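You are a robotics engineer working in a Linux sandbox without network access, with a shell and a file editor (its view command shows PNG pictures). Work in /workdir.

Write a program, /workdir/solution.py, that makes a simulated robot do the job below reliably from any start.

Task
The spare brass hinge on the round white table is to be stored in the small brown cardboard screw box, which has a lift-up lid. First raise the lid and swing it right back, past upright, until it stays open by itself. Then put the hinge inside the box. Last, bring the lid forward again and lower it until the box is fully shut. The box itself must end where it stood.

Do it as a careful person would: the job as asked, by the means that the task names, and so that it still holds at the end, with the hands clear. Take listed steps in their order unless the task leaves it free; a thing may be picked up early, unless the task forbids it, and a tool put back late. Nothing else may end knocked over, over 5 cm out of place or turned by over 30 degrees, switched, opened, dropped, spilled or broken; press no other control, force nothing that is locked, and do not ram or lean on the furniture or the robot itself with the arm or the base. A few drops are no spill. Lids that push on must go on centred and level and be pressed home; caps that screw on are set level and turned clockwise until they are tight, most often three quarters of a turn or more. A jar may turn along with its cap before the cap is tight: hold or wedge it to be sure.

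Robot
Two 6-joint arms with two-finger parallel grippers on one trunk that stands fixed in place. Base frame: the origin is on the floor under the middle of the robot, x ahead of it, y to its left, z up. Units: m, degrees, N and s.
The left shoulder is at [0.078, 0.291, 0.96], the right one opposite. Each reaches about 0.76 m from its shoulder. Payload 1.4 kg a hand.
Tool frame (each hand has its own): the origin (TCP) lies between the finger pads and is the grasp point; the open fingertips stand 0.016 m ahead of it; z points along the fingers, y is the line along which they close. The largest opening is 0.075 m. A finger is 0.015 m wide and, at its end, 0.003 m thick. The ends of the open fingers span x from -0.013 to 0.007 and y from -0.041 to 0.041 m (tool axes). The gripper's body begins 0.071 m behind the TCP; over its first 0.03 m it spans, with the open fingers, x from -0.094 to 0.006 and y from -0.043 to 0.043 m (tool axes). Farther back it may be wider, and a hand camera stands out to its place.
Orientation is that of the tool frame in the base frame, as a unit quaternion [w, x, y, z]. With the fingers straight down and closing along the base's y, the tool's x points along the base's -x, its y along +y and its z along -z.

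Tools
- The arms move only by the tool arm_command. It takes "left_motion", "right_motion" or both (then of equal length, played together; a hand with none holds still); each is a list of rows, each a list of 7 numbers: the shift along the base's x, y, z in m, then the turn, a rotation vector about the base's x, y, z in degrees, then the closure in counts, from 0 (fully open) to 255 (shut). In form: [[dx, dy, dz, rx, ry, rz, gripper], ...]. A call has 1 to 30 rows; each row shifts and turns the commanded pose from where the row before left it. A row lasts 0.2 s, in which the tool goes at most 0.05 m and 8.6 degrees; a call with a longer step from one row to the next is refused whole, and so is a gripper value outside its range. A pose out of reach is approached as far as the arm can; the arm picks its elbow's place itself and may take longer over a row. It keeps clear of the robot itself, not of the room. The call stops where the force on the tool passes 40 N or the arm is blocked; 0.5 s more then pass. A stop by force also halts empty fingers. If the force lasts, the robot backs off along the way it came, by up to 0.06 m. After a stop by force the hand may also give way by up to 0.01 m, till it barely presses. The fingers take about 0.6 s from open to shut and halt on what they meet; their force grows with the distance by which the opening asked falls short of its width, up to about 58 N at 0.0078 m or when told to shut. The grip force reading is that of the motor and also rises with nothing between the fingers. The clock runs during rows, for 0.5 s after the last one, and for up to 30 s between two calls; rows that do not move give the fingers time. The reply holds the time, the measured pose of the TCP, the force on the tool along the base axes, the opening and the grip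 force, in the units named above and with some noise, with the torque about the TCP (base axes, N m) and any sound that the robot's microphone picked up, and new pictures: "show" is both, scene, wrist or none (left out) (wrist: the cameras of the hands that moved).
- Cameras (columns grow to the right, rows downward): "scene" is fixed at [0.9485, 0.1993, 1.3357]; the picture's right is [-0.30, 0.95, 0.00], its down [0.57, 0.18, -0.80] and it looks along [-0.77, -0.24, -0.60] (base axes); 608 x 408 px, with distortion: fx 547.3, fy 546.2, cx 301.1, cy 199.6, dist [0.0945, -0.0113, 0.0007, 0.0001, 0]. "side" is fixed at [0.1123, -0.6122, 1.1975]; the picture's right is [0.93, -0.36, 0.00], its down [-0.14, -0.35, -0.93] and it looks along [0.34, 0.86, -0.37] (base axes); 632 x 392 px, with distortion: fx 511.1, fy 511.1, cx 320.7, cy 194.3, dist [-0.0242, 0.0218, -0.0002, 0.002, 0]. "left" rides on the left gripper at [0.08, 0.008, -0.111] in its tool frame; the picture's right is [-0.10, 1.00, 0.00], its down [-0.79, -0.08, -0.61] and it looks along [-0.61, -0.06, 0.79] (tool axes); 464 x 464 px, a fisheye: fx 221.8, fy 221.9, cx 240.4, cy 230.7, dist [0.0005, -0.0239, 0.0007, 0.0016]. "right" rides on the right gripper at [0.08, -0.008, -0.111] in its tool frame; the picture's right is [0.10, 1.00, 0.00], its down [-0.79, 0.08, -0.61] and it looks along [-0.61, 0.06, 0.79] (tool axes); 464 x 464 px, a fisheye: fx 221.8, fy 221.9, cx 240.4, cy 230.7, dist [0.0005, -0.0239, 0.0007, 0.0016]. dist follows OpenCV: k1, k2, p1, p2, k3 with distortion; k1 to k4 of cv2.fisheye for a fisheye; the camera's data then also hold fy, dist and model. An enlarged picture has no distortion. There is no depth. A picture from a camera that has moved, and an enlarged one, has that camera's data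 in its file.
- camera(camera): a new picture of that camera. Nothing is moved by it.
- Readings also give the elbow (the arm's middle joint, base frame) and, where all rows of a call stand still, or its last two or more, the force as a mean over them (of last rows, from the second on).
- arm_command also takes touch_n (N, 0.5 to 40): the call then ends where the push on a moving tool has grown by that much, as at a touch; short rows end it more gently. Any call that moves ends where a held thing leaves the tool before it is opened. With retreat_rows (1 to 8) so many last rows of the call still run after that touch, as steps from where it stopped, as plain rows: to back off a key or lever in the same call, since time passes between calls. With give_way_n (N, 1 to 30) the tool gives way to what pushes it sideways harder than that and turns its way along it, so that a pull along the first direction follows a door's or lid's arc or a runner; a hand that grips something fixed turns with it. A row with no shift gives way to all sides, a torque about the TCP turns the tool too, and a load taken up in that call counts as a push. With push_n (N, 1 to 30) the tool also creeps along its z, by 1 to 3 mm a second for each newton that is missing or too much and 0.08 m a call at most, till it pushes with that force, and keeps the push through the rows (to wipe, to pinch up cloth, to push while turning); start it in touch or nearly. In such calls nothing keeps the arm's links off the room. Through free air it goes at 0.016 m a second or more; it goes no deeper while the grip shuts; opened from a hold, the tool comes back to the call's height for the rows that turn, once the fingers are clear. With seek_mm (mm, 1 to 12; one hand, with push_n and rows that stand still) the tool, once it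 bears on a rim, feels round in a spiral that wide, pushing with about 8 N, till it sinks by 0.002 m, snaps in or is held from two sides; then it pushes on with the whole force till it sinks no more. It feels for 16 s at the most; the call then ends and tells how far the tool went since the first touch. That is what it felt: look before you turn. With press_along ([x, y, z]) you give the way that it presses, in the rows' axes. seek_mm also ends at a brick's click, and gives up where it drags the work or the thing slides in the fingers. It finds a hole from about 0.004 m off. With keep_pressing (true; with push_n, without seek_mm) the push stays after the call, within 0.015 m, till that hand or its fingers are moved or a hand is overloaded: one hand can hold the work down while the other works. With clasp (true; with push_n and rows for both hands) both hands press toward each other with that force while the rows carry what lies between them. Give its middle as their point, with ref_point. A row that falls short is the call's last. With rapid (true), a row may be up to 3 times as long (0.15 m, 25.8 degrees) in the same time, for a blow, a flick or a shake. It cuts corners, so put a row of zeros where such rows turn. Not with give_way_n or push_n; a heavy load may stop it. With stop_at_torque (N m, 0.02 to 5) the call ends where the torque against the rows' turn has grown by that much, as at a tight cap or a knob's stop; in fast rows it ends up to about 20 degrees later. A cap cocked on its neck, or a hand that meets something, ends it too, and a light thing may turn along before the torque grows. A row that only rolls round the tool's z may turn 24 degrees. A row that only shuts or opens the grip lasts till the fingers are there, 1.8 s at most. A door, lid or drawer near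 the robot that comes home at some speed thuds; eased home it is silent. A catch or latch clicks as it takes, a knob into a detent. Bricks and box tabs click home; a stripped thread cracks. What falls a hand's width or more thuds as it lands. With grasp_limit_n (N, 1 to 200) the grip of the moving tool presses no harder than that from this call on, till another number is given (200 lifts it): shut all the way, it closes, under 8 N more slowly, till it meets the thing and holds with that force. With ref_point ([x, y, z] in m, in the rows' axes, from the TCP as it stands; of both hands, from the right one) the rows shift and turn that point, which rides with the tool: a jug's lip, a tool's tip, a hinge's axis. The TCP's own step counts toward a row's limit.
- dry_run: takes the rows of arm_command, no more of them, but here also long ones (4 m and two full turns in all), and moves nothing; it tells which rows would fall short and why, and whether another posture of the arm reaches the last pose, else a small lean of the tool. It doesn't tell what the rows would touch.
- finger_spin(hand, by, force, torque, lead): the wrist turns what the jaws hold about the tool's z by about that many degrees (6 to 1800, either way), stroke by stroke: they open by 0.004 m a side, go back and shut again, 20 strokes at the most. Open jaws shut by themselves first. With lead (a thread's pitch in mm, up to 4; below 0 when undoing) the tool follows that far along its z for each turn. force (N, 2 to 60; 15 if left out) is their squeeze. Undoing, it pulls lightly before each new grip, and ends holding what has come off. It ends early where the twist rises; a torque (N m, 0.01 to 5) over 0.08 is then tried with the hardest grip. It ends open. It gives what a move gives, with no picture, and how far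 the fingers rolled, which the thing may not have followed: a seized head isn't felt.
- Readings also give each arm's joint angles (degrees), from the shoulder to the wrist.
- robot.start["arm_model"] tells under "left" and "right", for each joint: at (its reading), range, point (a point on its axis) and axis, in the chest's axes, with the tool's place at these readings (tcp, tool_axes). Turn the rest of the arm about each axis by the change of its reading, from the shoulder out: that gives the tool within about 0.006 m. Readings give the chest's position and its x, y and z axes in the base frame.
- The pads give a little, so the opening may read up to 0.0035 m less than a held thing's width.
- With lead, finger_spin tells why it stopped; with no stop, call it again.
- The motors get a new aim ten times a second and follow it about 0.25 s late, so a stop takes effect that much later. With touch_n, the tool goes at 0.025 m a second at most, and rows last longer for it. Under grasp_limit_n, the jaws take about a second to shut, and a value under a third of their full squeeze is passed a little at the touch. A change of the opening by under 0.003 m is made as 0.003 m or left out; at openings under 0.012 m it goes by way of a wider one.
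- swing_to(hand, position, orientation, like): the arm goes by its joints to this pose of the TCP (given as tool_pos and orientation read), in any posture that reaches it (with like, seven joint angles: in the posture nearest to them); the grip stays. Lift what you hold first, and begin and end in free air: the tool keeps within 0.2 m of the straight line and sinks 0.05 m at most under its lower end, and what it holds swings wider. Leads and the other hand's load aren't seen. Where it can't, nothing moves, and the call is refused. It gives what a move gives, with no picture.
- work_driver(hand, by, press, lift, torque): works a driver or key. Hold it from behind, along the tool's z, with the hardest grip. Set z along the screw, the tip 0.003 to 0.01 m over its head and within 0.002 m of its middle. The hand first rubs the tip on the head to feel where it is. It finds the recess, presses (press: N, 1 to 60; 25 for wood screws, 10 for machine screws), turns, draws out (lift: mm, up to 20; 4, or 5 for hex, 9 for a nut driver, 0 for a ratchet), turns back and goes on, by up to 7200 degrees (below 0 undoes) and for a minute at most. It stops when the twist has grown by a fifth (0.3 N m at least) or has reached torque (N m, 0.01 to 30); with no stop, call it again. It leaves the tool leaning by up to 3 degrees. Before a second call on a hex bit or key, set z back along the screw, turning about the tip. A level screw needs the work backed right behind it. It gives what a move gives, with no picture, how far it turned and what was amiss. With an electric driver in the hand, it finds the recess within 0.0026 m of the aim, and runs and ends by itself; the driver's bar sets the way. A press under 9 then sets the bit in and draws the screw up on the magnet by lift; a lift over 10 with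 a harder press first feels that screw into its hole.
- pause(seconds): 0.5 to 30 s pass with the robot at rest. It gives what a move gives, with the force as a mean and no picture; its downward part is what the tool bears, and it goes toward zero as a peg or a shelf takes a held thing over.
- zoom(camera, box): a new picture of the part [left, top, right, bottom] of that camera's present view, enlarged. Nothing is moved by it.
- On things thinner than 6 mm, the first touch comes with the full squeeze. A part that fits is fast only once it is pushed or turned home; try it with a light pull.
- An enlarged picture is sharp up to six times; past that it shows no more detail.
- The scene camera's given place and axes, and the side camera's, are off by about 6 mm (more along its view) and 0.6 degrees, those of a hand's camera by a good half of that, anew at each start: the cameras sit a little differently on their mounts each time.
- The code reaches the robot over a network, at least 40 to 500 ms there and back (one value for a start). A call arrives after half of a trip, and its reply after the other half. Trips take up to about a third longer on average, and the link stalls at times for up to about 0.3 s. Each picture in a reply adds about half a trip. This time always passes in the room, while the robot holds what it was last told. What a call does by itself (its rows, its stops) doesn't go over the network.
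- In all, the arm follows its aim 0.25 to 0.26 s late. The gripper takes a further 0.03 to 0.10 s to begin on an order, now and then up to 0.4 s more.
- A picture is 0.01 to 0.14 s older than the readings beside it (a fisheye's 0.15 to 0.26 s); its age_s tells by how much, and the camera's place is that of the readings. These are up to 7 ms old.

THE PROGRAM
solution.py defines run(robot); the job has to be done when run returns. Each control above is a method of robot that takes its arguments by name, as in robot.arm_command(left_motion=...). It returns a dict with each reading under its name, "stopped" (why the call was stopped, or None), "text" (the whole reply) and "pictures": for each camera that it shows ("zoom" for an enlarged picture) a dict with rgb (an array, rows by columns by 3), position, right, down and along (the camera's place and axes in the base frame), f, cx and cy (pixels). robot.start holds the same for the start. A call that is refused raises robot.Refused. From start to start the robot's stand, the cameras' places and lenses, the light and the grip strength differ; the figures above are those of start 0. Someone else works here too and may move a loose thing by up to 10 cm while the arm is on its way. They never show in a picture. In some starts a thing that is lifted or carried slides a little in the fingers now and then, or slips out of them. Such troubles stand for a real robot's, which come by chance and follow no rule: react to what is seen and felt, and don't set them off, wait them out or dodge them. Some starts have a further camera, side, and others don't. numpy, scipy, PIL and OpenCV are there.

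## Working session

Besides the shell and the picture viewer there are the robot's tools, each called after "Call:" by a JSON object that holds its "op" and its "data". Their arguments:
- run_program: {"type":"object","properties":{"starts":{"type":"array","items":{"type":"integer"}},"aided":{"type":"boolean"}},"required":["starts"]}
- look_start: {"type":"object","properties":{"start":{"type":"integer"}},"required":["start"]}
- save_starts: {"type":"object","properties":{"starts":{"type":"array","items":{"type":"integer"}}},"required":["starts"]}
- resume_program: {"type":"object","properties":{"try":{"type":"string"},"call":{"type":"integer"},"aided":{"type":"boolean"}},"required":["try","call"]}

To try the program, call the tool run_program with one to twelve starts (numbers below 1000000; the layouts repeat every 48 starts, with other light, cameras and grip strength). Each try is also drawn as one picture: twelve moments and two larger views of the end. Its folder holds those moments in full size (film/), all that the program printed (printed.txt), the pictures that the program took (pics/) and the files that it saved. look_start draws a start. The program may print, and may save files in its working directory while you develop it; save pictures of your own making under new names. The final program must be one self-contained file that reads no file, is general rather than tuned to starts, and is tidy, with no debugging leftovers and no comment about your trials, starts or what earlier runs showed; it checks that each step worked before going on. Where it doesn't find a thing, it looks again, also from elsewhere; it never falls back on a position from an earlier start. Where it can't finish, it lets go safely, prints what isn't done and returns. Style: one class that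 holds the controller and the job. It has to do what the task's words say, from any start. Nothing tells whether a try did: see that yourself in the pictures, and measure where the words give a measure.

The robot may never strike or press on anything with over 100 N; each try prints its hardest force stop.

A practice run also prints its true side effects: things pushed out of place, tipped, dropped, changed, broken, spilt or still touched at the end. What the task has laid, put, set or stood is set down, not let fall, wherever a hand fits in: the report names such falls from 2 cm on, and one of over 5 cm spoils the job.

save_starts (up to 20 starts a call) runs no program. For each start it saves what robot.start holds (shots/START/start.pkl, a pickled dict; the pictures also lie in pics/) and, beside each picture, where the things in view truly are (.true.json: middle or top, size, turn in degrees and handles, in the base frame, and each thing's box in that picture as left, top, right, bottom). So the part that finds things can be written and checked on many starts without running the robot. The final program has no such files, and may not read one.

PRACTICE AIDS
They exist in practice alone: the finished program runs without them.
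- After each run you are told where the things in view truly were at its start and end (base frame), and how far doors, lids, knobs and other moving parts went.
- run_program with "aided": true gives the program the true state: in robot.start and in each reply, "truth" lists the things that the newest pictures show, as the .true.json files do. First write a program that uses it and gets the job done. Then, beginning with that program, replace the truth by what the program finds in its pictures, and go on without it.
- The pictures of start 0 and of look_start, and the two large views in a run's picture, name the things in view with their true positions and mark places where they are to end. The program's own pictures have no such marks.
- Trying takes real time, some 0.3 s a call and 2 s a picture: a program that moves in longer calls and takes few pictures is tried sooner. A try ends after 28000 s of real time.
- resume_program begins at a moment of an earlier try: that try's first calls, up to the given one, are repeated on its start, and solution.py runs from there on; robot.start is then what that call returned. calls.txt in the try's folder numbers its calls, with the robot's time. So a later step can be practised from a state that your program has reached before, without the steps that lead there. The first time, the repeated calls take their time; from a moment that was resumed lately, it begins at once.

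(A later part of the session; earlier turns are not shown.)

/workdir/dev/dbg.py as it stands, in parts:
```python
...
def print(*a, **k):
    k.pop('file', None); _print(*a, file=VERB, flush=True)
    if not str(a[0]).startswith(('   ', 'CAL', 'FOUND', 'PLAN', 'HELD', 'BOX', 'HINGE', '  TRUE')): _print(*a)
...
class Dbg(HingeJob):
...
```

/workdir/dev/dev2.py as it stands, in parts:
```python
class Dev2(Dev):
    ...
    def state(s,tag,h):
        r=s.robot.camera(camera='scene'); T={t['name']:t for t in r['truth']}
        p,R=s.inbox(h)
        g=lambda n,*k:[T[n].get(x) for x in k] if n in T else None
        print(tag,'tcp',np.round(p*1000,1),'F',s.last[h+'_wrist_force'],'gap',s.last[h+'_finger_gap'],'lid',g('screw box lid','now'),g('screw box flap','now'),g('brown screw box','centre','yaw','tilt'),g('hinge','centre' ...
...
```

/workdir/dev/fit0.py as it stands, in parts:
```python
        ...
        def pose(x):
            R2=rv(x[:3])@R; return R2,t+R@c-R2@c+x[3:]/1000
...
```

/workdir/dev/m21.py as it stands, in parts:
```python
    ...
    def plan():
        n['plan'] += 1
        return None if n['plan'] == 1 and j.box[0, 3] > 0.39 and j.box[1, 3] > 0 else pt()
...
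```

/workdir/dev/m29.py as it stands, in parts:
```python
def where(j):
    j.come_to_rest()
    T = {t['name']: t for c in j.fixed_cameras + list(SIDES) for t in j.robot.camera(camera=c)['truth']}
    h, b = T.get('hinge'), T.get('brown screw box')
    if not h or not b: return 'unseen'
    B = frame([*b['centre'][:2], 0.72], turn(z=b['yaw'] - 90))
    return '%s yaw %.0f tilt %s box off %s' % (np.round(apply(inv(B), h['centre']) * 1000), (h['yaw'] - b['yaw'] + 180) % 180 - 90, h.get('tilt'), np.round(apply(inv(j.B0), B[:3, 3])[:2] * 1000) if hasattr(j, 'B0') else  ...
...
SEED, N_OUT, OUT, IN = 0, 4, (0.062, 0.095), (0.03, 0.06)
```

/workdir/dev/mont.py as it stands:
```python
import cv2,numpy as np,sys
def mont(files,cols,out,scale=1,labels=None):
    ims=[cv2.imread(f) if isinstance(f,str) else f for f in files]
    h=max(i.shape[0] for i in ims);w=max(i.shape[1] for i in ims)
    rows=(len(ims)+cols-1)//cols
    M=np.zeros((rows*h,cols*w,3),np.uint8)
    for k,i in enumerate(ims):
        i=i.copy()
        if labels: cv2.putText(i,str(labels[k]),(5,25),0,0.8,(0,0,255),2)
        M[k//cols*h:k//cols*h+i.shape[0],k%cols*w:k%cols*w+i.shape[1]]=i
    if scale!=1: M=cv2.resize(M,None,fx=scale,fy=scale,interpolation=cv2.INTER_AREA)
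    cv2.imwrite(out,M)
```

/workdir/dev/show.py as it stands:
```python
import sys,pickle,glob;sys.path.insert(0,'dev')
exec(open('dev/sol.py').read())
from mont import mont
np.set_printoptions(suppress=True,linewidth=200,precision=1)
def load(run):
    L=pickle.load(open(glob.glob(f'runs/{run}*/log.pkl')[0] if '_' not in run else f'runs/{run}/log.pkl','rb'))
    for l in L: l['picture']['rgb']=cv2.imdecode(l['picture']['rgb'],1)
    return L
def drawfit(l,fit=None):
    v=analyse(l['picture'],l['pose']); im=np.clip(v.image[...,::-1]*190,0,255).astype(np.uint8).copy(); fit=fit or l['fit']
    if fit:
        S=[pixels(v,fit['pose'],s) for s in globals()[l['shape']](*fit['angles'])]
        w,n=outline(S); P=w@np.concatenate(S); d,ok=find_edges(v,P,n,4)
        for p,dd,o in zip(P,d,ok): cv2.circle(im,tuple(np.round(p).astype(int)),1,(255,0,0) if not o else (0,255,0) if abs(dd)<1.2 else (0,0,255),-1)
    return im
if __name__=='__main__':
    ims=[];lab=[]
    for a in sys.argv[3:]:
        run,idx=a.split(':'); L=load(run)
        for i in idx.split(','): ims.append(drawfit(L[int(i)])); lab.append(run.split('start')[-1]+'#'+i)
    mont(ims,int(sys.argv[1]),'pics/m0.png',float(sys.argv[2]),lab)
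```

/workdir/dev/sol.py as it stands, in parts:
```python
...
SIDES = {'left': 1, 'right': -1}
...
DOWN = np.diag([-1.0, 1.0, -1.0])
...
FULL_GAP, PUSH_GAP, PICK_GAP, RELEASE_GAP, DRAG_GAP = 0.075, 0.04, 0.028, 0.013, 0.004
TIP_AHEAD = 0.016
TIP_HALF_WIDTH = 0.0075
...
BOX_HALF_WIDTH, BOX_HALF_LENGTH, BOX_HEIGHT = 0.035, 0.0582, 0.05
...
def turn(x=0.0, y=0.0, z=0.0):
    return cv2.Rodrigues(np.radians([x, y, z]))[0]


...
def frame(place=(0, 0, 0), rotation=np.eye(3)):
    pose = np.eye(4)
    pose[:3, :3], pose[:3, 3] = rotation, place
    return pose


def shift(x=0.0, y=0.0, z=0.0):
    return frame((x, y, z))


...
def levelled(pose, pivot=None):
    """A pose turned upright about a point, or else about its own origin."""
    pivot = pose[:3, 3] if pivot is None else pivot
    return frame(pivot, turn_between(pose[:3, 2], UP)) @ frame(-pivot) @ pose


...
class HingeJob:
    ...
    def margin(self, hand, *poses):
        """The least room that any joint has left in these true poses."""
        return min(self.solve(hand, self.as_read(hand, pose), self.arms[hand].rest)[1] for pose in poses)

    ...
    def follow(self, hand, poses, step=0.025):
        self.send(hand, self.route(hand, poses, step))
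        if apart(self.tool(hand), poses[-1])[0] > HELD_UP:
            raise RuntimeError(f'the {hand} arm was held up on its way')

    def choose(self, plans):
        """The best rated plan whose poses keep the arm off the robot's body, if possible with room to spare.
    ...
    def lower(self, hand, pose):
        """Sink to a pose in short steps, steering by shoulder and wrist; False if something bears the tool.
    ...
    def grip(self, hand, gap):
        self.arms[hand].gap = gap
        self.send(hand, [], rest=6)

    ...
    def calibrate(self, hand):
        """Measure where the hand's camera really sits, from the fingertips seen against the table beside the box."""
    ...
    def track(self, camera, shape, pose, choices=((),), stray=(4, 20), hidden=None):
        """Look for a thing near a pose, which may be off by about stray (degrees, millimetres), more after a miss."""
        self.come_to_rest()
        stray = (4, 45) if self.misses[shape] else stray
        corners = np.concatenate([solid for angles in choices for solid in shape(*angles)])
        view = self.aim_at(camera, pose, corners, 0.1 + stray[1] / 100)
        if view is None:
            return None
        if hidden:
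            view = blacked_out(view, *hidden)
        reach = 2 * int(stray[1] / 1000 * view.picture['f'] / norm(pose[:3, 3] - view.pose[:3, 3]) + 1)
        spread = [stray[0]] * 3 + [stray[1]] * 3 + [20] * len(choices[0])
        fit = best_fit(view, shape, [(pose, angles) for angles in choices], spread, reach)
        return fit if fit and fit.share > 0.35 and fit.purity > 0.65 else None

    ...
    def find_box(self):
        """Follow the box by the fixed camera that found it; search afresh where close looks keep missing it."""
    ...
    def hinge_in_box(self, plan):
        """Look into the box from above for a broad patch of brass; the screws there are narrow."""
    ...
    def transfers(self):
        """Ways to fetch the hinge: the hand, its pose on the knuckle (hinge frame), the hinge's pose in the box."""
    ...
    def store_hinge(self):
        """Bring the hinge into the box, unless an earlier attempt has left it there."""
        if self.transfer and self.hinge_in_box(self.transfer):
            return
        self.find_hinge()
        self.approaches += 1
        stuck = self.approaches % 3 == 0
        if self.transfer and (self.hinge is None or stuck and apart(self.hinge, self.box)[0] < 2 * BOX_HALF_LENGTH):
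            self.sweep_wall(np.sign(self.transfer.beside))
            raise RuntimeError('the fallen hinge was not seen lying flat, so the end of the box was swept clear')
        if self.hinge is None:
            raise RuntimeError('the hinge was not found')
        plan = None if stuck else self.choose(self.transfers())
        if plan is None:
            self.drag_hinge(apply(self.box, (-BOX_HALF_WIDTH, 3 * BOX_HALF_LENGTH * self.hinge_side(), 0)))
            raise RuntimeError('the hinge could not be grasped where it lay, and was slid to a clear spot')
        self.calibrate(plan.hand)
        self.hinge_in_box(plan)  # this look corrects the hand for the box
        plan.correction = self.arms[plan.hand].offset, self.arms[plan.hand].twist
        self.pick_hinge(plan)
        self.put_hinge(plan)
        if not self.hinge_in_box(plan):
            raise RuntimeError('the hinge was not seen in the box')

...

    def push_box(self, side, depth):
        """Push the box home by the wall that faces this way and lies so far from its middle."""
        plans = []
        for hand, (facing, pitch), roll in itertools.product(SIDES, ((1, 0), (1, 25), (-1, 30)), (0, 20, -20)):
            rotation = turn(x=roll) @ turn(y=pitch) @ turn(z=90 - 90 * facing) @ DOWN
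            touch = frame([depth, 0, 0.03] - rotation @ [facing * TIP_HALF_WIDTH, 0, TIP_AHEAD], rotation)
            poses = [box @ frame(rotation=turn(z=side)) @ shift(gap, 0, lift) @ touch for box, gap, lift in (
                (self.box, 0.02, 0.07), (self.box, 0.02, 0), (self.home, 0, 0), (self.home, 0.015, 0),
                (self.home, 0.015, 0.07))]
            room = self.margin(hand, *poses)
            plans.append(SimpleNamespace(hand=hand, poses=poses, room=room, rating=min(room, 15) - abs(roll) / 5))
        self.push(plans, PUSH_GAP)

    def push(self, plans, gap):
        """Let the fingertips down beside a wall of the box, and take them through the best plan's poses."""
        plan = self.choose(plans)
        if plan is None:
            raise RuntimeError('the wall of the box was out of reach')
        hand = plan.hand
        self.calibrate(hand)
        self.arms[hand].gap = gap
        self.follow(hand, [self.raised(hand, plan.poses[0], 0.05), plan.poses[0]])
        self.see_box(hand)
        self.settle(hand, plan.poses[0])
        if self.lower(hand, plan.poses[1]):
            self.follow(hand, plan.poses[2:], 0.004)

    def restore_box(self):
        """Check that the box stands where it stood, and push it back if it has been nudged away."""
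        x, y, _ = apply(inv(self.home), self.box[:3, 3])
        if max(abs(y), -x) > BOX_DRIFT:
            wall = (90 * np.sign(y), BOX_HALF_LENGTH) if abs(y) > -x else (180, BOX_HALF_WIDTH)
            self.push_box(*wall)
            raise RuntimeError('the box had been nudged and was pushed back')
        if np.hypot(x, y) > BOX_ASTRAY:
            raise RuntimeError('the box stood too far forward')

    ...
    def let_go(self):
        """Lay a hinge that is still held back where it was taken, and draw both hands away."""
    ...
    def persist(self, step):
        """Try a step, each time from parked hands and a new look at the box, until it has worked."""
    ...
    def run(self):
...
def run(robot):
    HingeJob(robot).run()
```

Call:
{"op": "run_program", "data": {"starts": [4,5,6,7], "aided": true}}

```text
start 4: the program ran to its end; ended at 874 s after 681 calls; force stops 0; side effects: none; picture: runs/053_start4/film.png
truly, at the start (base frame, m): screw box lid middle [0.458, 0.069, 0.771], turned to -0.0 degrees (shut 0.0, open 150.0); hinge middle [0.52, -0.076, 0.723], turned 90.0 degrees; brown screw box middle [0.46, 0.07, 0.745], turned 120.0 degrees; screw box flap middle [0.496, 0.091, 0.77], turned to 4.0 degrees (shut 90.0, open 0.0)
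truly, at the end (base frame, m): screw box lid middle [0.461, 0.07, 0.771], turned to 0.1 degrees (shut 0.0, open 150.0); hinge middle [0.483, 0.065, 0.735], turned 29.0 degrees; brown screw box middle [0.463, 0.071, 0.745], turned 119.0 degrees; corner block middle [0.13, -0.645, 0.822], turned 98.0 degrees; short rail middle [0.41, -0.65, 0.81], turned -179.0 degrees; long rail middle [0.565, -0.531, 0.83], turned 180.0 degrees; long rail middle [0.58, -0.528, 0.81], turned -180.0 degrees; screw box flap middle [0.499, 0.091, 0.771], turned to 2.1 degrees (shut 90.0, open 0.0); corner block middle [0.055, -0.65, 0.822], turned 85.0 degrees
truly, parts that move: screw box lid turns from 0 (shut) to 150 (open) degrees: -0 at the start, -0 to 150 on the way, 0.1 at the end; screw box flap turns from 90 (shut) to 0 (open) degrees: 4 at the start, -0 to 4 on the way, 2.1 at the end
LID 149.2
a pose is beyond the reach of the right arm.
DROP 78 [-15. -96.   3.] yaw -1 tilt 0 box off [-6. 14.]
the hinge could not be grasped where it lay, and wa
DROP 90 [ -20. -103.    3.] yaw 10 tilt 0 box off [-11.  35.]
the hinge could not be grasped where it lay, and wa
DROP 74 [ 17. -97.   3.] yaw 0 tilt 0 box off [-9. 44.]
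DROP 89 [  16. -105.    3.] yaw -11 tilt 0 box off [-9. 58.]
DROP 40 [ 14. -26.  39.] yaw 17 tilt 42 box off [-10.  60.]
the lid stood at 35 degrees.
the lid stood at 26 degrees.
the lid stood at 20 degrees.
the lid stood at 17 degrees.
LID -0.5
the box had been nudged and was pushed back.
the box was not seen where it was expected.
The hinge is in the shut box.

start 5: the program ran to its end; ended at 698 s after 619 calls; force stops 0; side effects: none; picture: runs/053_start5/film.png
truly, at the start (base frame, m): screw box lid middle [0.372, -0.204, 0.771], turned to -0.0 degrees (shut 0.0, open 150.0); hinge middle [0.314, -0.351, 0.723], turned 45.0 degrees; brown screw box middle [0.375, -0.205, 0.745], turned 75.0 degrees; screw box flap middle [0.415, -0.216, 0.77], turned to 4.0 degrees (shut 90.0, open 0.0); long rail middle [0.024, -0.704, 0.83], turned 135.0 degrees; long rail middle [0.037, -0.713, 0.81], turned 135.0 degrees
truly, at the end (base frame, m): screw box lid middle [0.375, -0.197, 0.771], turned to 0.3 degrees (shut 0.0, open 150.0); hinge middle [0.359, -0.212, 0.747], turned 165.0 degrees; brown screw box middle [0.377, -0.198, 0.745], turned 75.0 degrees; screw box flap middle [0.417, -0.209, 0.771], turned to 1.8 degrees (shut 90.0, open 0.0)
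truly, parts that move: screw box lid turns from 0 (shut) to 150 (open) degrees: -0 at the start, -0 to 146.9 on the way, 0.3 at the end; screw box flap turns from 90 (shut) to 0 (open) degrees: 4 at the start, 0.9 to 4 on the way, 1.8 at the end
LID 144.1
DROP 84 [-18. -97.   3.] yaw 0 tilt 0 box off [-1.  8.]
DROP 69 [-18. -96.   3.] yaw 0 tilt 0 box off [-4. 18.]
the right arm stopped: stopped in row 4 (right hand
DROP 93 [ -8. -98.   3.] yaw -1 tilt 0 box off [-4. 35.]
the right arm stopped: stopped in row 7 (right hand
the right arm stopped: stopped in row 5 (right hand
DROP 79 [-16. -98.   3.] yaw 0 tilt 0 box off [-6. 47.]
DROP 42 [-14. -31.  36.] yaw -1 tilt 37 box off [-6. 49.]
the lid stood at 49 degrees.
LID -0.3
the box had been nudged and was pushed back.
The hinge is in the shut box.

start 6: the program ran to its end; ended at 1139 s after 747 calls; force stops 0; side effects: none; picture: runs/053_start6/film.png
truly, at the start (base frame, m): screw box lid middle [0.358, 0.019, 0.771], turned to -0.0 degrees (shut 0.0, open 150.0); hinge middle [0.42, -0.126, 0.723], turned 90.0 degrees; brown screw box middle [0.36, 0.02, 0.745], turned 120.0 degrees; screw box flap middle [0.396, 0.041, 0.77], turned to 4.0 degrees (shut 90.0, open 0.0); mud kitchen frame middle [0.676, 0.221, 0.72], turned 121.0 degrees
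truly, at the end (base frame, m): screw box lid middle [0.368, 0.022, 0.777], turned to 10.4 degrees (shut 0.0, open 150.0); hinge middle [0.423, -0.009, 0.773], turned 29.0 degrees; brown screw box middle [0.37, 0.024, 0.745], turned 127.0 degrees; long rail middle [0.465, -0.581, 0.83], turned 180.0 degrees; long rail middle [0.48, -0.578, 0.81], turned -180.0 degrees; screw box flap middle [0.402, 0.048, 0.784], turned to 2.7 degrees (shut 90.0, open 0.0); short rail middle [0.31, -0.7, 0.81], turned -179.0 degrees
truly, parts that move: screw box lid turns from 0 (shut) to 150 (open) degrees: -0 at the start, -0 to 150 on the way, 10.4 at the end; screw box flap turns from 90 (shut) to 0 (open) degrees: 4 at the start, 0.7 to 4 on the way, 2.7 at the end
LID 149.1
DROP 79 [-18. -97.   3.] yaw 0 tilt 0 box off [0. 8.]
DROP 63 [ -2. -97.   3.] yaw 0 tilt 0 box off [ 0. 16.]
DROP 76 [ 12. -97.   3.] yaw 0 tilt 0 box off [-1. 25.]
DROP 78 [ 11. -97.   3.] yaw 0 tilt 0 box off [-4. 30.]
the right arm stopped: stopped in row 8 (right hand
the lid stood at 3 degrees.
the lid stood at 12 degrees.
the lid stood at 12 degrees.
the lid stood at 12 degrees.
the lid stood at 11 degrees.
the lid stood at 11 degrees.
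the lid stood at 11 degrees.
the lid stood at 11 degrees.
the lid stood at 10 degrees.
the lid stood at 10 degrees.
the lid stood at 10 degrees.
the lid stood at 10 degrees.
the lid stood at 10 degrees.
LID -0.7
the box had been nudged and was pushed back.
The hinge is in the shut box.

start 7: the program ran to its end; ended at 530 s after 456 calls; force stops 0; side effects: none; picture: runs/053_start7/film.png
truly, at the start (base frame, m): screw box lid middle [0.408, 0.069, 0.771], turned to -0.0 degrees (shut 0.0, open 150.0); hinge middle [0.47, -0.076, 0.723], turned 90.0 degrees; brown screw box middle [0.41, 0.07, 0.745], turned 120.0 degrees; screw box flap middle [0.446, 0.091, 0.77], turned to 4.0 degrees (shut 90.0, open 0.0)
truly, at the end (base frame, m): screw box lid middle [0.404, 0.065, 0.771], turned to -0.0 degrees (shut 0.0, open 150.0); hinge middle [0.404, 0.044, 0.748], turned -151.0 degrees; brown screw box middle [0.406, 0.066, 0.745], turned 119.0 degrees; long rail middle [0.515, -0.531, 0.83], turned 180.0 degrees; long rail middle [0.53, -0.528, 0.81], turned -180.0 degrees; short rail middle [0.36, -0.65, 0.81], turned -179.0 degrees; screw box flap middle [0.443, 0.086, 0.771], turned to 1.6 degrees (shut 90.0, open 0.0); wood screw middle [0.368, 0.085, 0.727], turned -62.0 degrees; wood screw middle [0.415, 0.111, 0.727], turned 115.0 degrees; wood screw middle [0.377, 0.09, 0.726], turned 119.0 degrees; corner block middle [0.08, -0.645, 0.822], turned 98.0 degrees
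truly, parts that move: screw box lid turns from 0 (shut) to 150 (open) degrees: -0 at the start, -0 to 148.5 on the way, -0 at the end; screw box flap turns from 90 (shut) to 0 (open) degrees: 4 at the start, 0 to 4 on the way, 1.6 at the end
LID 148.1
a pose is beyond the reach of the right arm.
DROP 80 [-15. -98.   3.] yaw 1 tilt 0 box off [-4. 11.]
DROP 83 [-15. -97.   3.] yaw 0 tilt 0 box off [-8. 20.]
DROP 85 [-18. -96.   3.] yaw 0 tilt 0 box off [-8. 29.]
DROP 92 [ -29. -103.    3.] yaw -2 tilt 0 box off [-7. 50.]
DROP 45 [-13. -21.  33.] yaw 0 tilt 32 box off [-8. 51.]
LID -0.3
the box had been nudged and was pushed back.
The hinge is in the shut box.
```

View /workdir/runs/053_start6/film.png

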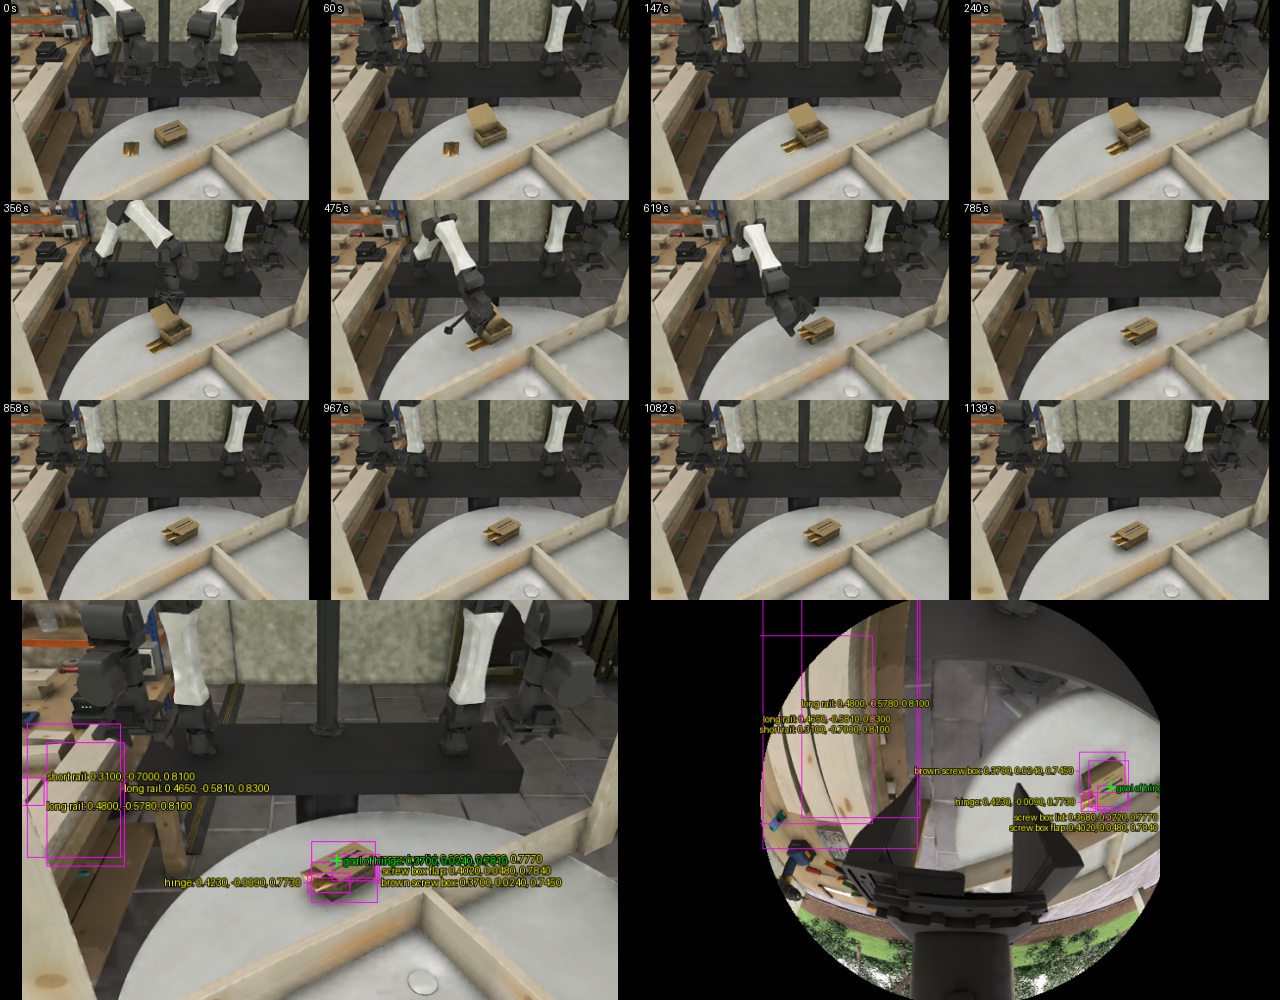

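```bash
cd /workdir; grep -n -B8 -m1 "beyond the reach" runs/053_start4/verbose.txt | cut -c1-190; grep -n -B5 -m1 "beyond the reach" runs/053_start7/verbose.txt | cut -c1-190; echo; grep -n -A28 "stopped in row 8" runs/053_start6/verbose.txt | grep -E "TRUE|BRASS|keep|fit#" | cut -c1-200 | head -12; grep -n -B3 "LID -0.7" runs/053_start6/verbose.txt | cut -c1-170; for s in 4 5 7; do grep -A14 "^DROP [345]" runs/053_start$s/verbose.txt | grep keep; done
```

```text
39-   go r t=65 [ -95.  -216.1  150. ] err [ 0.5 -1.8  0.4] [ 0.   0.  -0.3] lag [ 0.   0.4  0.2 -0.5  0.3 -0.3] Fz 0.1 gap 0.0749
40-CAL right [ 3.6 -1.  -0.7]
41-   go r t=72 [ -4.8   2.1 138. ] err [-1.7  0.2 -2.9] [0.1 0.6 0.1] lag [ 0.2  0.4  0.4 -0.5  0.  -0.2] Fz 0.5 gap 0.0749
42-   fit#11 box n=153 share 0.86 purity 0.96 [148.3]
43-   corr right [-10.2  12.1  -5.5] [-0.6 -3.4  2.5] tot [-15.    5.1  -5.5] [ 1.2 -3.2  2.5]
44-   BRASS False
45-   keep#12
46-   go r t=73 [ -18.5 -173.1   98.6] err [  1.8 187.5  31. ] [-19.  -10.6 122.4] lag [ 0.2  0.4  0.4 -0.5  0.  -0.2] Fz 0.9 gap 0.0749
47:   FAIL pick_hinge a pose is beyond the reach of the right arm
41-   fit#11 box n=143 share 0.91 purity 0.99 [146.6]
42-   corr right [-5.6 20.5  3. ] [-0.  -4.  -0.8] tot [-15.2  14.8   3. ] [ 2.  -3.4 -0.8]
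43-   BRASS False
44-   keep#12
45-   go r t=64 [ -18.8 -173.9   98. ] err [  7.6 195.9  41.3] [-20.  -11.2 118.6] lag [-0.  -0.6  0.1  0.   0.2 -0.6] Fz -0.3 gap 0.0751
46:   FAIL pick_hinge a pose is beyond the reach of the right arm

257-  TRUE let go lid [150.0] [0.9] box [[0.341, 0.044, 0.745], 125.0, 0] hinge [[0.389, 0.009, 0.773], 28.0, 0]
258-   fit#81 box n=96 share 0.48 purity 0.78 [149.4]
261-   fit#82 box n=102 share 0.52 purity 0.75 [151.5]
263-   BRASS True
264-   keep#83
266-  TRUE let go lid [150.0] [0.9] box [[0.341, 0.044, 0.745], 125.0, 0] hinge [[0.389, 0.009, 0.773], 28.0, 0]
267-   fit#84 box n=98 share 0.49 purity 0.77 [149.1]
273-   fit#85 box n=106 share 0.69 purity 0.89 [151.4]
276-   fit#86 box n=85 share 0.61 purity 0.85 [150.9]
280-   fit#87 box n=92 share 0.59 purity 0.89 [150.4]
628-   go r t=1071 [ 10.6 -94.3 151. ] err [-1.4  0.7  2.9] [ 0.  -0.1  0.2] lag [ 0.1 -0.1 -1.   0.3  0.3  0.4] Fz -1.0 gap 0.0746
629-   fit#153 box n=50 share 0.59 purity 0.75 [-0.7]
630-   corr right [  3.1  22.1 -16.5] [-0.9 -0.  -0.7] tot [ -7.   28.2 -13. ] [-3.6  2.5 -1.8]
631:LID -0.7
   keep#122
   keep#131
   keep#78
```

```bash
cd /workdir; python dev/show.py 4 0.62 053_start6:82,83,153 053_start4:122 053_start5:131 053_start7:78 053_start4:121 053_start7:12; grep -m1 -A0 PLAN runs/053_start4/verbose.txt; grep PLAN runs/053_start7/verbose.txt | head -3
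```

```text
PLAN ('right', '[ 2.1  0.  18.6] [  0. -10.   0.]', array([-11.8, -11.8,  89.4]), 14)
PLAN ('right', '[ 0.  0. 18.] [0. 0. 0.]', array([-11.8, -11.8,  89.4]), 17)
PLAN ('right', '[ 2.1  0.  18.6] [  0. -10.   0.]', array([-11.8, -11.8,  89.4]), 24)
PLAN ('right', '[-0.8  0.  18.7] [  0. -20.   0.]', array([-11.8, -11.8,  89.4]), 13)
```

View /workdir/pics/m0.png

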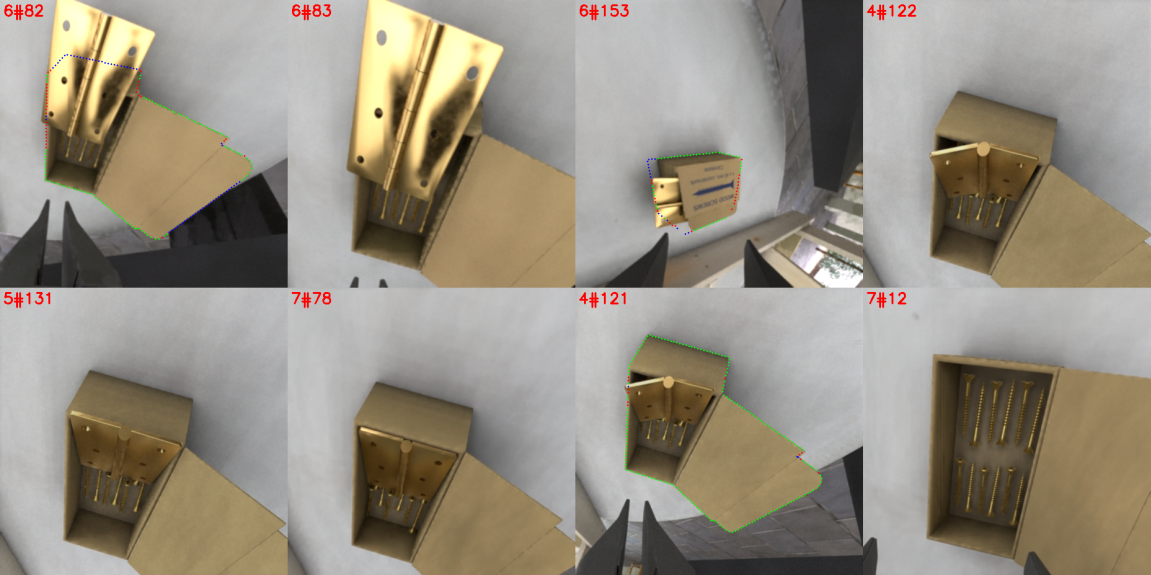

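```bash
cd /workdir; cat > dev/m30.py <<'E'
exec_m29 = None
def MAIN(j):
    globals()['ATTEMPTS'] = 6
    print(sorted(k for k in j.robot.start if 'left' not in k and 'right' not in k), list(j.lenses))
    j.lid = 147
    j.find_box()
    sw = j.sweep_wall
    def sweep(side):
        sw(side); j.let_go(); print('SWEPT', where(j))
    j.sweep_wall = sweep
    print(where(j))
    j.transfer = next(p for p in (setattr(j, 'hinge', j.box @ shift(-0.02, -0.156) @ frame(rotation=turn(z=60))), ) for p in [j.choose(j.transfers())])
    j.calibrate(j.transfer.hand)
    print(j.persist(j.store_hinge)); j.let_go(); print(where(j))
E
sed -i 1d dev/m30.py; cat dev/sol.py dev/dbg.py dev/m29.py dev/m30.py > solution.py; sed -n 131,134p runs/051_start2019/calls.txt; tail -4 runs/051_start2019/calls.txt
```

```text
131 168.1 s arm_command
132 170.3 s arm_command
133 174.7 s arm_command
134 175.7 s pause
1305 1102.8 s zoom
1306 1103.2 s zoom
1307 1105.6 s arm_command
1308 1106.7 s pause
```

Call:
{"op": "resume_program", "data": {"try": "runs/051_start2019", "call": 134, "aided": true}}

```text
start 2019: the program crashed; ended at 176 s after 0 calls; force stops 0; side effects: none; picture: runs/054_start2019/film.png
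truly, at the start (base frame, m): screw box lid middle [0.408, 0.069, 0.771], turned to -0.0 degrees (shut 0.0, open 150.0); hinge middle [0.47, -0.076, 0.723], turned 90.0 degrees; brown screw box middle [0.41, 0.07, 0.745], turned 120.0 degrees; screw box flap middle [0.446, 0.091, 0.77], turned to 4.0 degrees (shut 90.0, open 0.0)
truly, at the end (base frame, m): screw box lid middle [0.352, 0.041, 0.788], turned to 147.7 degrees (shut 0.0, open 150.0); hinge middle [0.445, -0.007, 0.748], turned -128.0 degrees; brown screw box middle [0.405, 0.074, 0.745], turned 122.0 degrees; long rail middle [0.515, -0.531, 0.83], turned 180.0 degrees; long rail middle [0.53, -0.528, 0.81], turned -180.0 degrees; short rail middle [0.36, -0.65, 0.81], turned -179.0 degrees; screw box flap middle [0.321, 0.021, 0.812], turned to 0.3 degrees (shut 90.0, open 0.0); wood screw middle [0.388, 0.093, 0.727], turned -59.0 degrees; wood screw middle [0.369, 0.085, 0.727], turned -57.0 degrees; corner block middle [0.08, -0.645, 0.822], turned 98.0 degrees; wood screw middle [0.379, 0.088, 0.727], turned 122.0 degrees; wood screw middle [0.417, 0.046, 0.727], turned -60.0 degrees; wood screw middle [0.399, 0.038, 0.727], turned -59.0 degrees; wood screw middle [0.408, 0.042, 0.727], turned 123.0 degrees; corner block middle [0.005, -0.65, 0.822], turned 85.0 degrees
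truly, parts that move: screw box lid turns from 0 (shut) to 150 (open) degrees: -0 at the start, -0 to 147.7 on the way, 147.7 at the end; screw box flap turns from 90 (shut) to 0 (open) degrees: 4 at the start, 0.3 to 4 on the way, 0.3 at the end
Traceback (most recent call last):
  File "solution.py", line 1140, in run
    JOB = Dbg(robot)
  File "solution.py", line 351, in __init__
    self.arms = {hand: self.describe_arm(hand) for hand in SIDES}
                       ~~~~~~~~~~~~~~~~~^^^^^^
  File "solution.py", line 372, in describe_arm
    mount=inv(self.reading(hand)) @ camera_pose(self.lenses[hand]), mount_error=np.zeros(3))
                                                ~~~~~~~~~~~^^^^^^
KeyError: 'left'
```

```bash
cd /workdir; python - <<'E'
d=open('dev/dbg.py').read()
d=d.replace("""    JOB = Dbg(robot)
""","""    if 'left' not in robot.start['pictures']:
        for c in ('scene', 'side', 'left', 'right'):
            try: robot.start['pictures'].update(robot.camera(camera=c)['pictures'])
            except robot.Refused: pass
    JOB = Dbg(robot)
""")
open('dev/dbg.py','w').write(d)
E
cat dev/sol.py dev/dbg.py dev/m29.py dev/m30.py > solution.py
```

```text
(no output)
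```

Call:
{"op": "resume_program", "data": {"try": "runs/051_start2019", "call": 134, "aided": true}}

```text
start 2019: the program ran to its end; ended at 673 s after 459 calls; force stops 0; side effects: none; picture: runs/055_start2019/film.png
truly, at the start (base frame, m): screw box lid middle [0.408, 0.069, 0.771], turned to -0.0 degrees (shut 0.0, open 150.0); hinge middle [0.47, -0.076, 0.723], turned 90.0 degrees; brown screw box middle [0.41, 0.07, 0.745], turned 120.0 degrees; screw box flap middle [0.446, 0.091, 0.77], turned to 4.0 degrees (shut 90.0, open 0.0)
truly, at the end (base frame, m): screw box lid middle [0.35, 0.042, 0.788], turned to 148.9 degrees (shut 0.0, open 150.0); hinge middle [0.391, 0.069, 0.735], turned -147.0 degrees; brown screw box middle [0.402, 0.076, 0.745], turned 123.0 degrees; long rail middle [0.515, -0.531, 0.83], turned 180.0 degrees; long rail middle [0.53, -0.528, 0.81], turned -180.0 degrees; short rail middle [0.36, -0.65, 0.81], turned -179.0 degrees; screw box flap middle [0.318, 0.022, 0.811], turned to 0.8 degrees (shut 90.0, open 0.0); wood screw middle [0.402, 0.105, 0.727], turned -57.0 degrees; wood screw middle [0.385, 0.094, 0.727], turned -59.0 degrees; wood screw middle [0.367, 0.086, 0.727], turned -56.0 degrees; wood screw middle [0.391, 0.103, 0.726], turned 123.0 degrees; wood screw middle [0.41, 0.111, 0.726], turned 123.0 degrees; corner block middle [0.08, -0.645, 0.822], turned 98.0 degrees; wood screw middle [0.43, 0.062, 0.726], turned -59.0 degrees; wood screw middle [0.415, 0.048, 0.726], turned -59.0 degrees; wood screw middle [0.397, 0.039, 0.726], turned -59.0 degrees
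truly, parts that move: screw box lid turns from 0 (shut) to 150 (open) degrees: -0 at the start, -0 to 148.9 on the way, 148.9 at the end; screw box flap turns from 90 (shut) to 0 (open) degrees: 4 at the start, 0.3 to 4 on the way, 0.8 at the end
['arm_model', 'chest axes', 'chest position', 'pictures', 'stopped', 'text', 'time_s', 'truth'] ['scene', 'side', 'left', 'right']
[ -9. -90.  28.] yaw 20 tilt 42 box off None
SWEPT [ -1. -97.   3.] yaw -4 tilt 0 box off [0. 2.]
the fallen hinge was not seen lying flat, so the en
the hinge no longer lay where it had been seen.
SWEPT [  1. -98.   3.] yaw -5 tilt 0 box off [1. 3.]
the fallen hinge was not seen lying flat, so the en
the right arm stopped: stopped in row 6 (right hand
the right arm stopped: stopped in row 6 (right hand
True
[-13.   0.  15.] yaw 0 tilt 0 box off [-1.  3.]
```

```bash
cd /workdir; f=runs/055_start2019/verbose.txt; grep -A12 -m1 "^PUSH" $f | cut -c1-170; grep -m1 -B12 "FAIL pick" $f | cut -c1-150
```

```text
   fit#51 box n=153 share 0.89 purity 0.97 [149.5]
   corr right [ 1.1 -3.7 -2. ] [-0.2  0.1  0.1] tot [-2.5  4.  -1.9] [-0.6 -3.4 -0.8]
   BRASS False
   keep#52
   go r t=347 [  11.  -115.1  118. ] err [ 0.9  1.4 -0.4] [ 0.1 -0.3 -0.1] lag [-0.3  1.  -1.1  1.  -0.2 -0.5] Fz 0.1 gap 0.028
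   fit#53 hinge n=132 share 0.68 purity 0.92 []
   corr right [ 5.   4.1 -2.4] [-2.1  2.5 -0. ] tot [-0.5 10.2 -4.3] [-3.7 -2.4 -0.7]
   go r t=350 [ 13.1 -99.9  68. ] err [ 0.   1.  -5.2] [ 0.3  0.4 -0.4] lag [ 0.2 -1.5  0.7 -0.2 -0.1 -0.2] Fz -0.5 gap 0.028
   fit#54 hinge n=125 share 0.53 purity 1.00 []
   corr right [ 0.3 -3.4 -2.4] [3.2 0.3 0. ] tot [ 1.7  7.5 -6.6] [-1.2 -0.4 -0.7]
   go r t=353 [ 15.3 -93.8  38. ] err [ 1.3  1.3 -0.3] [ 0.4 -0.6  0.1] lag [ 0.2  0.9 -0.2  0.6  0.7  0.3] Fz 1.6 gap 0.028
   fit#55 hinge n=73 share 0.33 purity 1.00 []
   FAIL pick_hinge the hinge no longer lay where it had been seen
```

```bash
cd /workdir; python - <<'E'
s=open('dev/sol.py').read()
def rep(a,b):
    global s
    assert s.count(a)==1,(s.count(a),a)
    s=s.replace(a,b)
a=s.index("    def push_box(self, side, depth):"); b=s.index("    def push(self, plans, gap):")
s=s[:a]+'''    def push_wall(self, side, goal, run_up, stances):
        """Push with two fingertips toward the wall that faces this way, as far as the box's goal pose.

        A stance is the edge of the fingers that leads (1: the straight one) and their lean away from the wall.
        """
        plans, depth = [], BOX_HALF_LENGTH if side % 180 else BOX_HALF_WIDTH
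        for hand, (edge, lean), roll in itertools.product(SIDES, stances, (0, 20, -20)):
            rotation = turn(x=roll) @ turn(y=lean) @ turn(z=90 - 90 * edge) @ DOWN
            touch = frame([depth, 0, 0.03] - rotation @ [edge * TIP_HALF_WIDTH, 0, TIP_AHEAD], rotation)
            poses = [box @ frame(rotation=turn(z=side)) @ shift(gap, 0, lift) @ touch for box, gap, lift in (
                (self.box, run_up, 0.07), (self.box, run_up, 0), (goal, 0, 0), (goal, 0.015, 0), (goal, 0.015, 0.07))]
            room = self.margin(hand, *poses)
            plans.append(SimpleNamespace(hand=hand, poses=poses, room=room, rating=min(room, 15) - abs(roll) / 5))
        self.push(plans, PUSH_GAP)

    def clear_rim(self):
        """Push in whatever a fallen hinge has left hanging over the box's end or front."""
        for side, run_up in ((90 * np.sign(self.transfer.beside), 0.05), (0, 0.03)):
            with suppress(RuntimeError):
                goal = self.box @ frame(turn(z=side) @ [-0.003, 0, 0])
                self.push_wall(side, goal, run_up, ((1, 0), (1, -10), (-1, 30)))
            self.let_go()

'''+s[b:]
rep("""            wall = (90 * np.sign(y), BOX_HALF_LENGTH) if abs(y) > -x else (180, BOX_HALF_WIDTH)
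            self.push_box(*wall)
""","""            self.push_wall(90 * np.sign(y) if abs(y) > -x else 180, self.home, 0.02, ((1, 0), (1, 25), (-1, 30)))
""")
rep("""        if self.transfer and self.hinge_in_box(self.transfer):
            return
""","""        if self.transfer and self.hinge_in_box(self.transfer):
            self.clear_rim()
            if self.hinge_in_box(self.transfer):
                return
""")
rep("fit.share > 0.35 and fit.purity > 0.65","fit.share * fit.purity > 0.28 and fit.purity > 0.65")
open('dev/sol.py','w').write(s)
E
cat > dev/m31.py <<'E'
def MAIN(j):
    globals()['ATTEMPTS'] = 7
    rng = np.random.default_rng(int(abs(j.state['left_tool_pos'][0]) * 1e4) + SEED)
    drops = [(rng.uniform(0.006, 0.024), rng.uniform(0.03, 0.058))]
    where(j)
    sg, pw, sw = j.see_grasp, j.push_wall, j.sweep_wall
    def see_grasp(plan):
        sg(plan)
        if 'put_hinge' in j.stack and drops:
            x, along = drops.pop(0); h = plan.hand
            bed = levelled(plan.bed); y = np.sign(plan.beside) * along
            j.follow(h, [j.box @ shift(x, y, 0.075) @ bed @ plan.held], 0.01)
            j.lower(h, j.box @ shift(x, y, 0.052) @ bed @ plan.held)
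            j.grip(h, 0.013); j.let_go()
            print('DROP %.0f %.0f' % (x * 1000, along * 1000), where(j))
            raise RuntimeError('dropped')
    def push_wall(side, *a):
        try: pw(side, *a)
        except RuntimeError as e: print('ERR', str(e)[:50]); raise
        finally: j.let_go(); print('WALL', side, where(j))
    def sweep(side):
        sw(side); j.let_go(); print('SWEPT', where(j))
    j.see_grasp, j.push_wall, j.sweep_wall = see_grasp, push_wall, sweep
    j.run()
E
cat dev/sol.py dev/dbg.py dev/m29.py dev/m31.py > solution.py; python - <<'E'
import glob,pickle,sys
from types import SimpleNamespace
n=0;old=[];new=[]
import re
for f in glob.glob('runs/0[45]*/verbose.txt'):
    for m in re.finditer(r'fit#(\d+) (\w+) n=(\d+) share ([\d.]+) purity ([\d.]+)',open(f).read()):
        s,p=float(m[4]),float(m[5]);n+=1
        a=s>.35 and p>.65;b=s*p>.28 and p>.65
        if a and not b: old.append((f[5:-12],m[1],m[2],s,p))
        if b and not a: new.append((f[5:-12],m[1],m[2],s,p))
print(n,'lost',old,'\ngained',new)
E
```

```text
2403 lost [('044_start41', '4', 'box', 0.36, 0.75)] 
gained [('050_start59', '19', 'hinge', 0.34, 1.0), ('050_start59', '39', 'box', 0.29, 1.0), ('053_start5', '2', 'box', 0.3, 1.0), ('053_start4', '33', 'hinge', 0.3, 0.98), ('053_start4', '77', 'hinge', 0.33, 0.95), ('053_start4', '96', 'hinge', 0.32, 0.96), ('053_start4', '151', 'box', 0.3, 1.0), ('044_start23', '13', 'hinge', 0.31, 0.98), ('053_start6', '2', 'box', 0.32, 0.97), ('053_start6', '11', 'hinge', 0.34, 1.0), ('042_start12', '21', 'hinge', 0.35, 0.95), ('042_start12', '33', 'hinge', 0.33, 0.93), ('042_start12', '35', 'hinge', 0.33, 0.9), ('042_start12', '47', 'hinge', 0.34, 0.95), ('042_start12', '49', 'hinge', 0.32, 0.93), ('042_start12', '52', 'hinge', 0.33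, 0.99), ('049_start0', '45', 'hinge', 0.31, 1.0), ('049_start0', '55', 'hinge', 0.31, 1.0), ('040_start23', '2', 'box', 0.34, 0.83), ('043_start12', '26', 'hinge', 0.33, 0.96), ('043_start12', '28', 'hinge', 0.33, 0.9), ('043_start12', '31', 'hinge', 0.31, 0.94), ('040_start59', '4', 'box', 0.32, 1.0), ('040_start59', '7', 'box', 0.31, 0.93), ('044_start50', '15', 'hinge', 0.3, 0.97), ('043_start16', '21', 'hinge', 0.33, 0.86), ('041_start14', '2', 'box', 0.34, 0.86), ('041_start14', '21', 'box', 0.3, 0.98), ('041_start14', '88', 'box', 0.33, 0.86), ('043_start17', '1', 'box', 0.34, 0.86), ('043_start17', '11', 'hinge', 0.33, 1.0), ('043_start17', '12', 'hinge', 0.33, 0.88), ('048_start0', '31', 'hinge', 0.31, 0.98), ('048_start0', '144', 'hinge', 0.32, 0.98), ('048_start0', '192', 'hinge', 0.3, 0.98), ('041_start59', '1', 'box', 0.33, 0.98), ('041_start59', '12', 'box', 0.35, 0.89), ('041_start59', '18', 'hinge', 0.34, 0.89), ('041_start59', '46', 'box', 0.34, 0.88), ('041_start59', '50', 'box', 0.35, 0.88), ('041_start59', '53', 'box', 0.32, 0.96), ('041_start59', '55', 'box', 0.3, 0.94), ('041_start12', '3', 'box', 0.29, 0.99), ('041_start12', '13', 'box', 0.32, 0.98), ('041_start12', '14', 'box', 0.33, 0.94), ('041_start12', '40', 'box', 0.32, 0.97), ('044_start59', '19', 'hinge', 0.33, 1.0), ('044_start59', '36', 'hinge', 0.34, 1.0), ('044_start59', '59', 'hinge', 0.33, 1.0), ('044_start59', '82', 'hinge', 0.33, 0.96), ('044_start59', '93', 'box', 0.34, 0.89), ('044_start59', '104', 'hinge', 0.33, 0.96), ('044_start59', '120', 'box', 0.34, 0.9), ('055_start2019', '33', 'hinge', 0.33, 0.95), ('055_start2019', '55', 'hinge', 0.33, 1.0), ('042_start59', '1', 'box', 0.29, 0.97), ('049_start1', '25', 'hinge', 0.31, 0.97)]
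```

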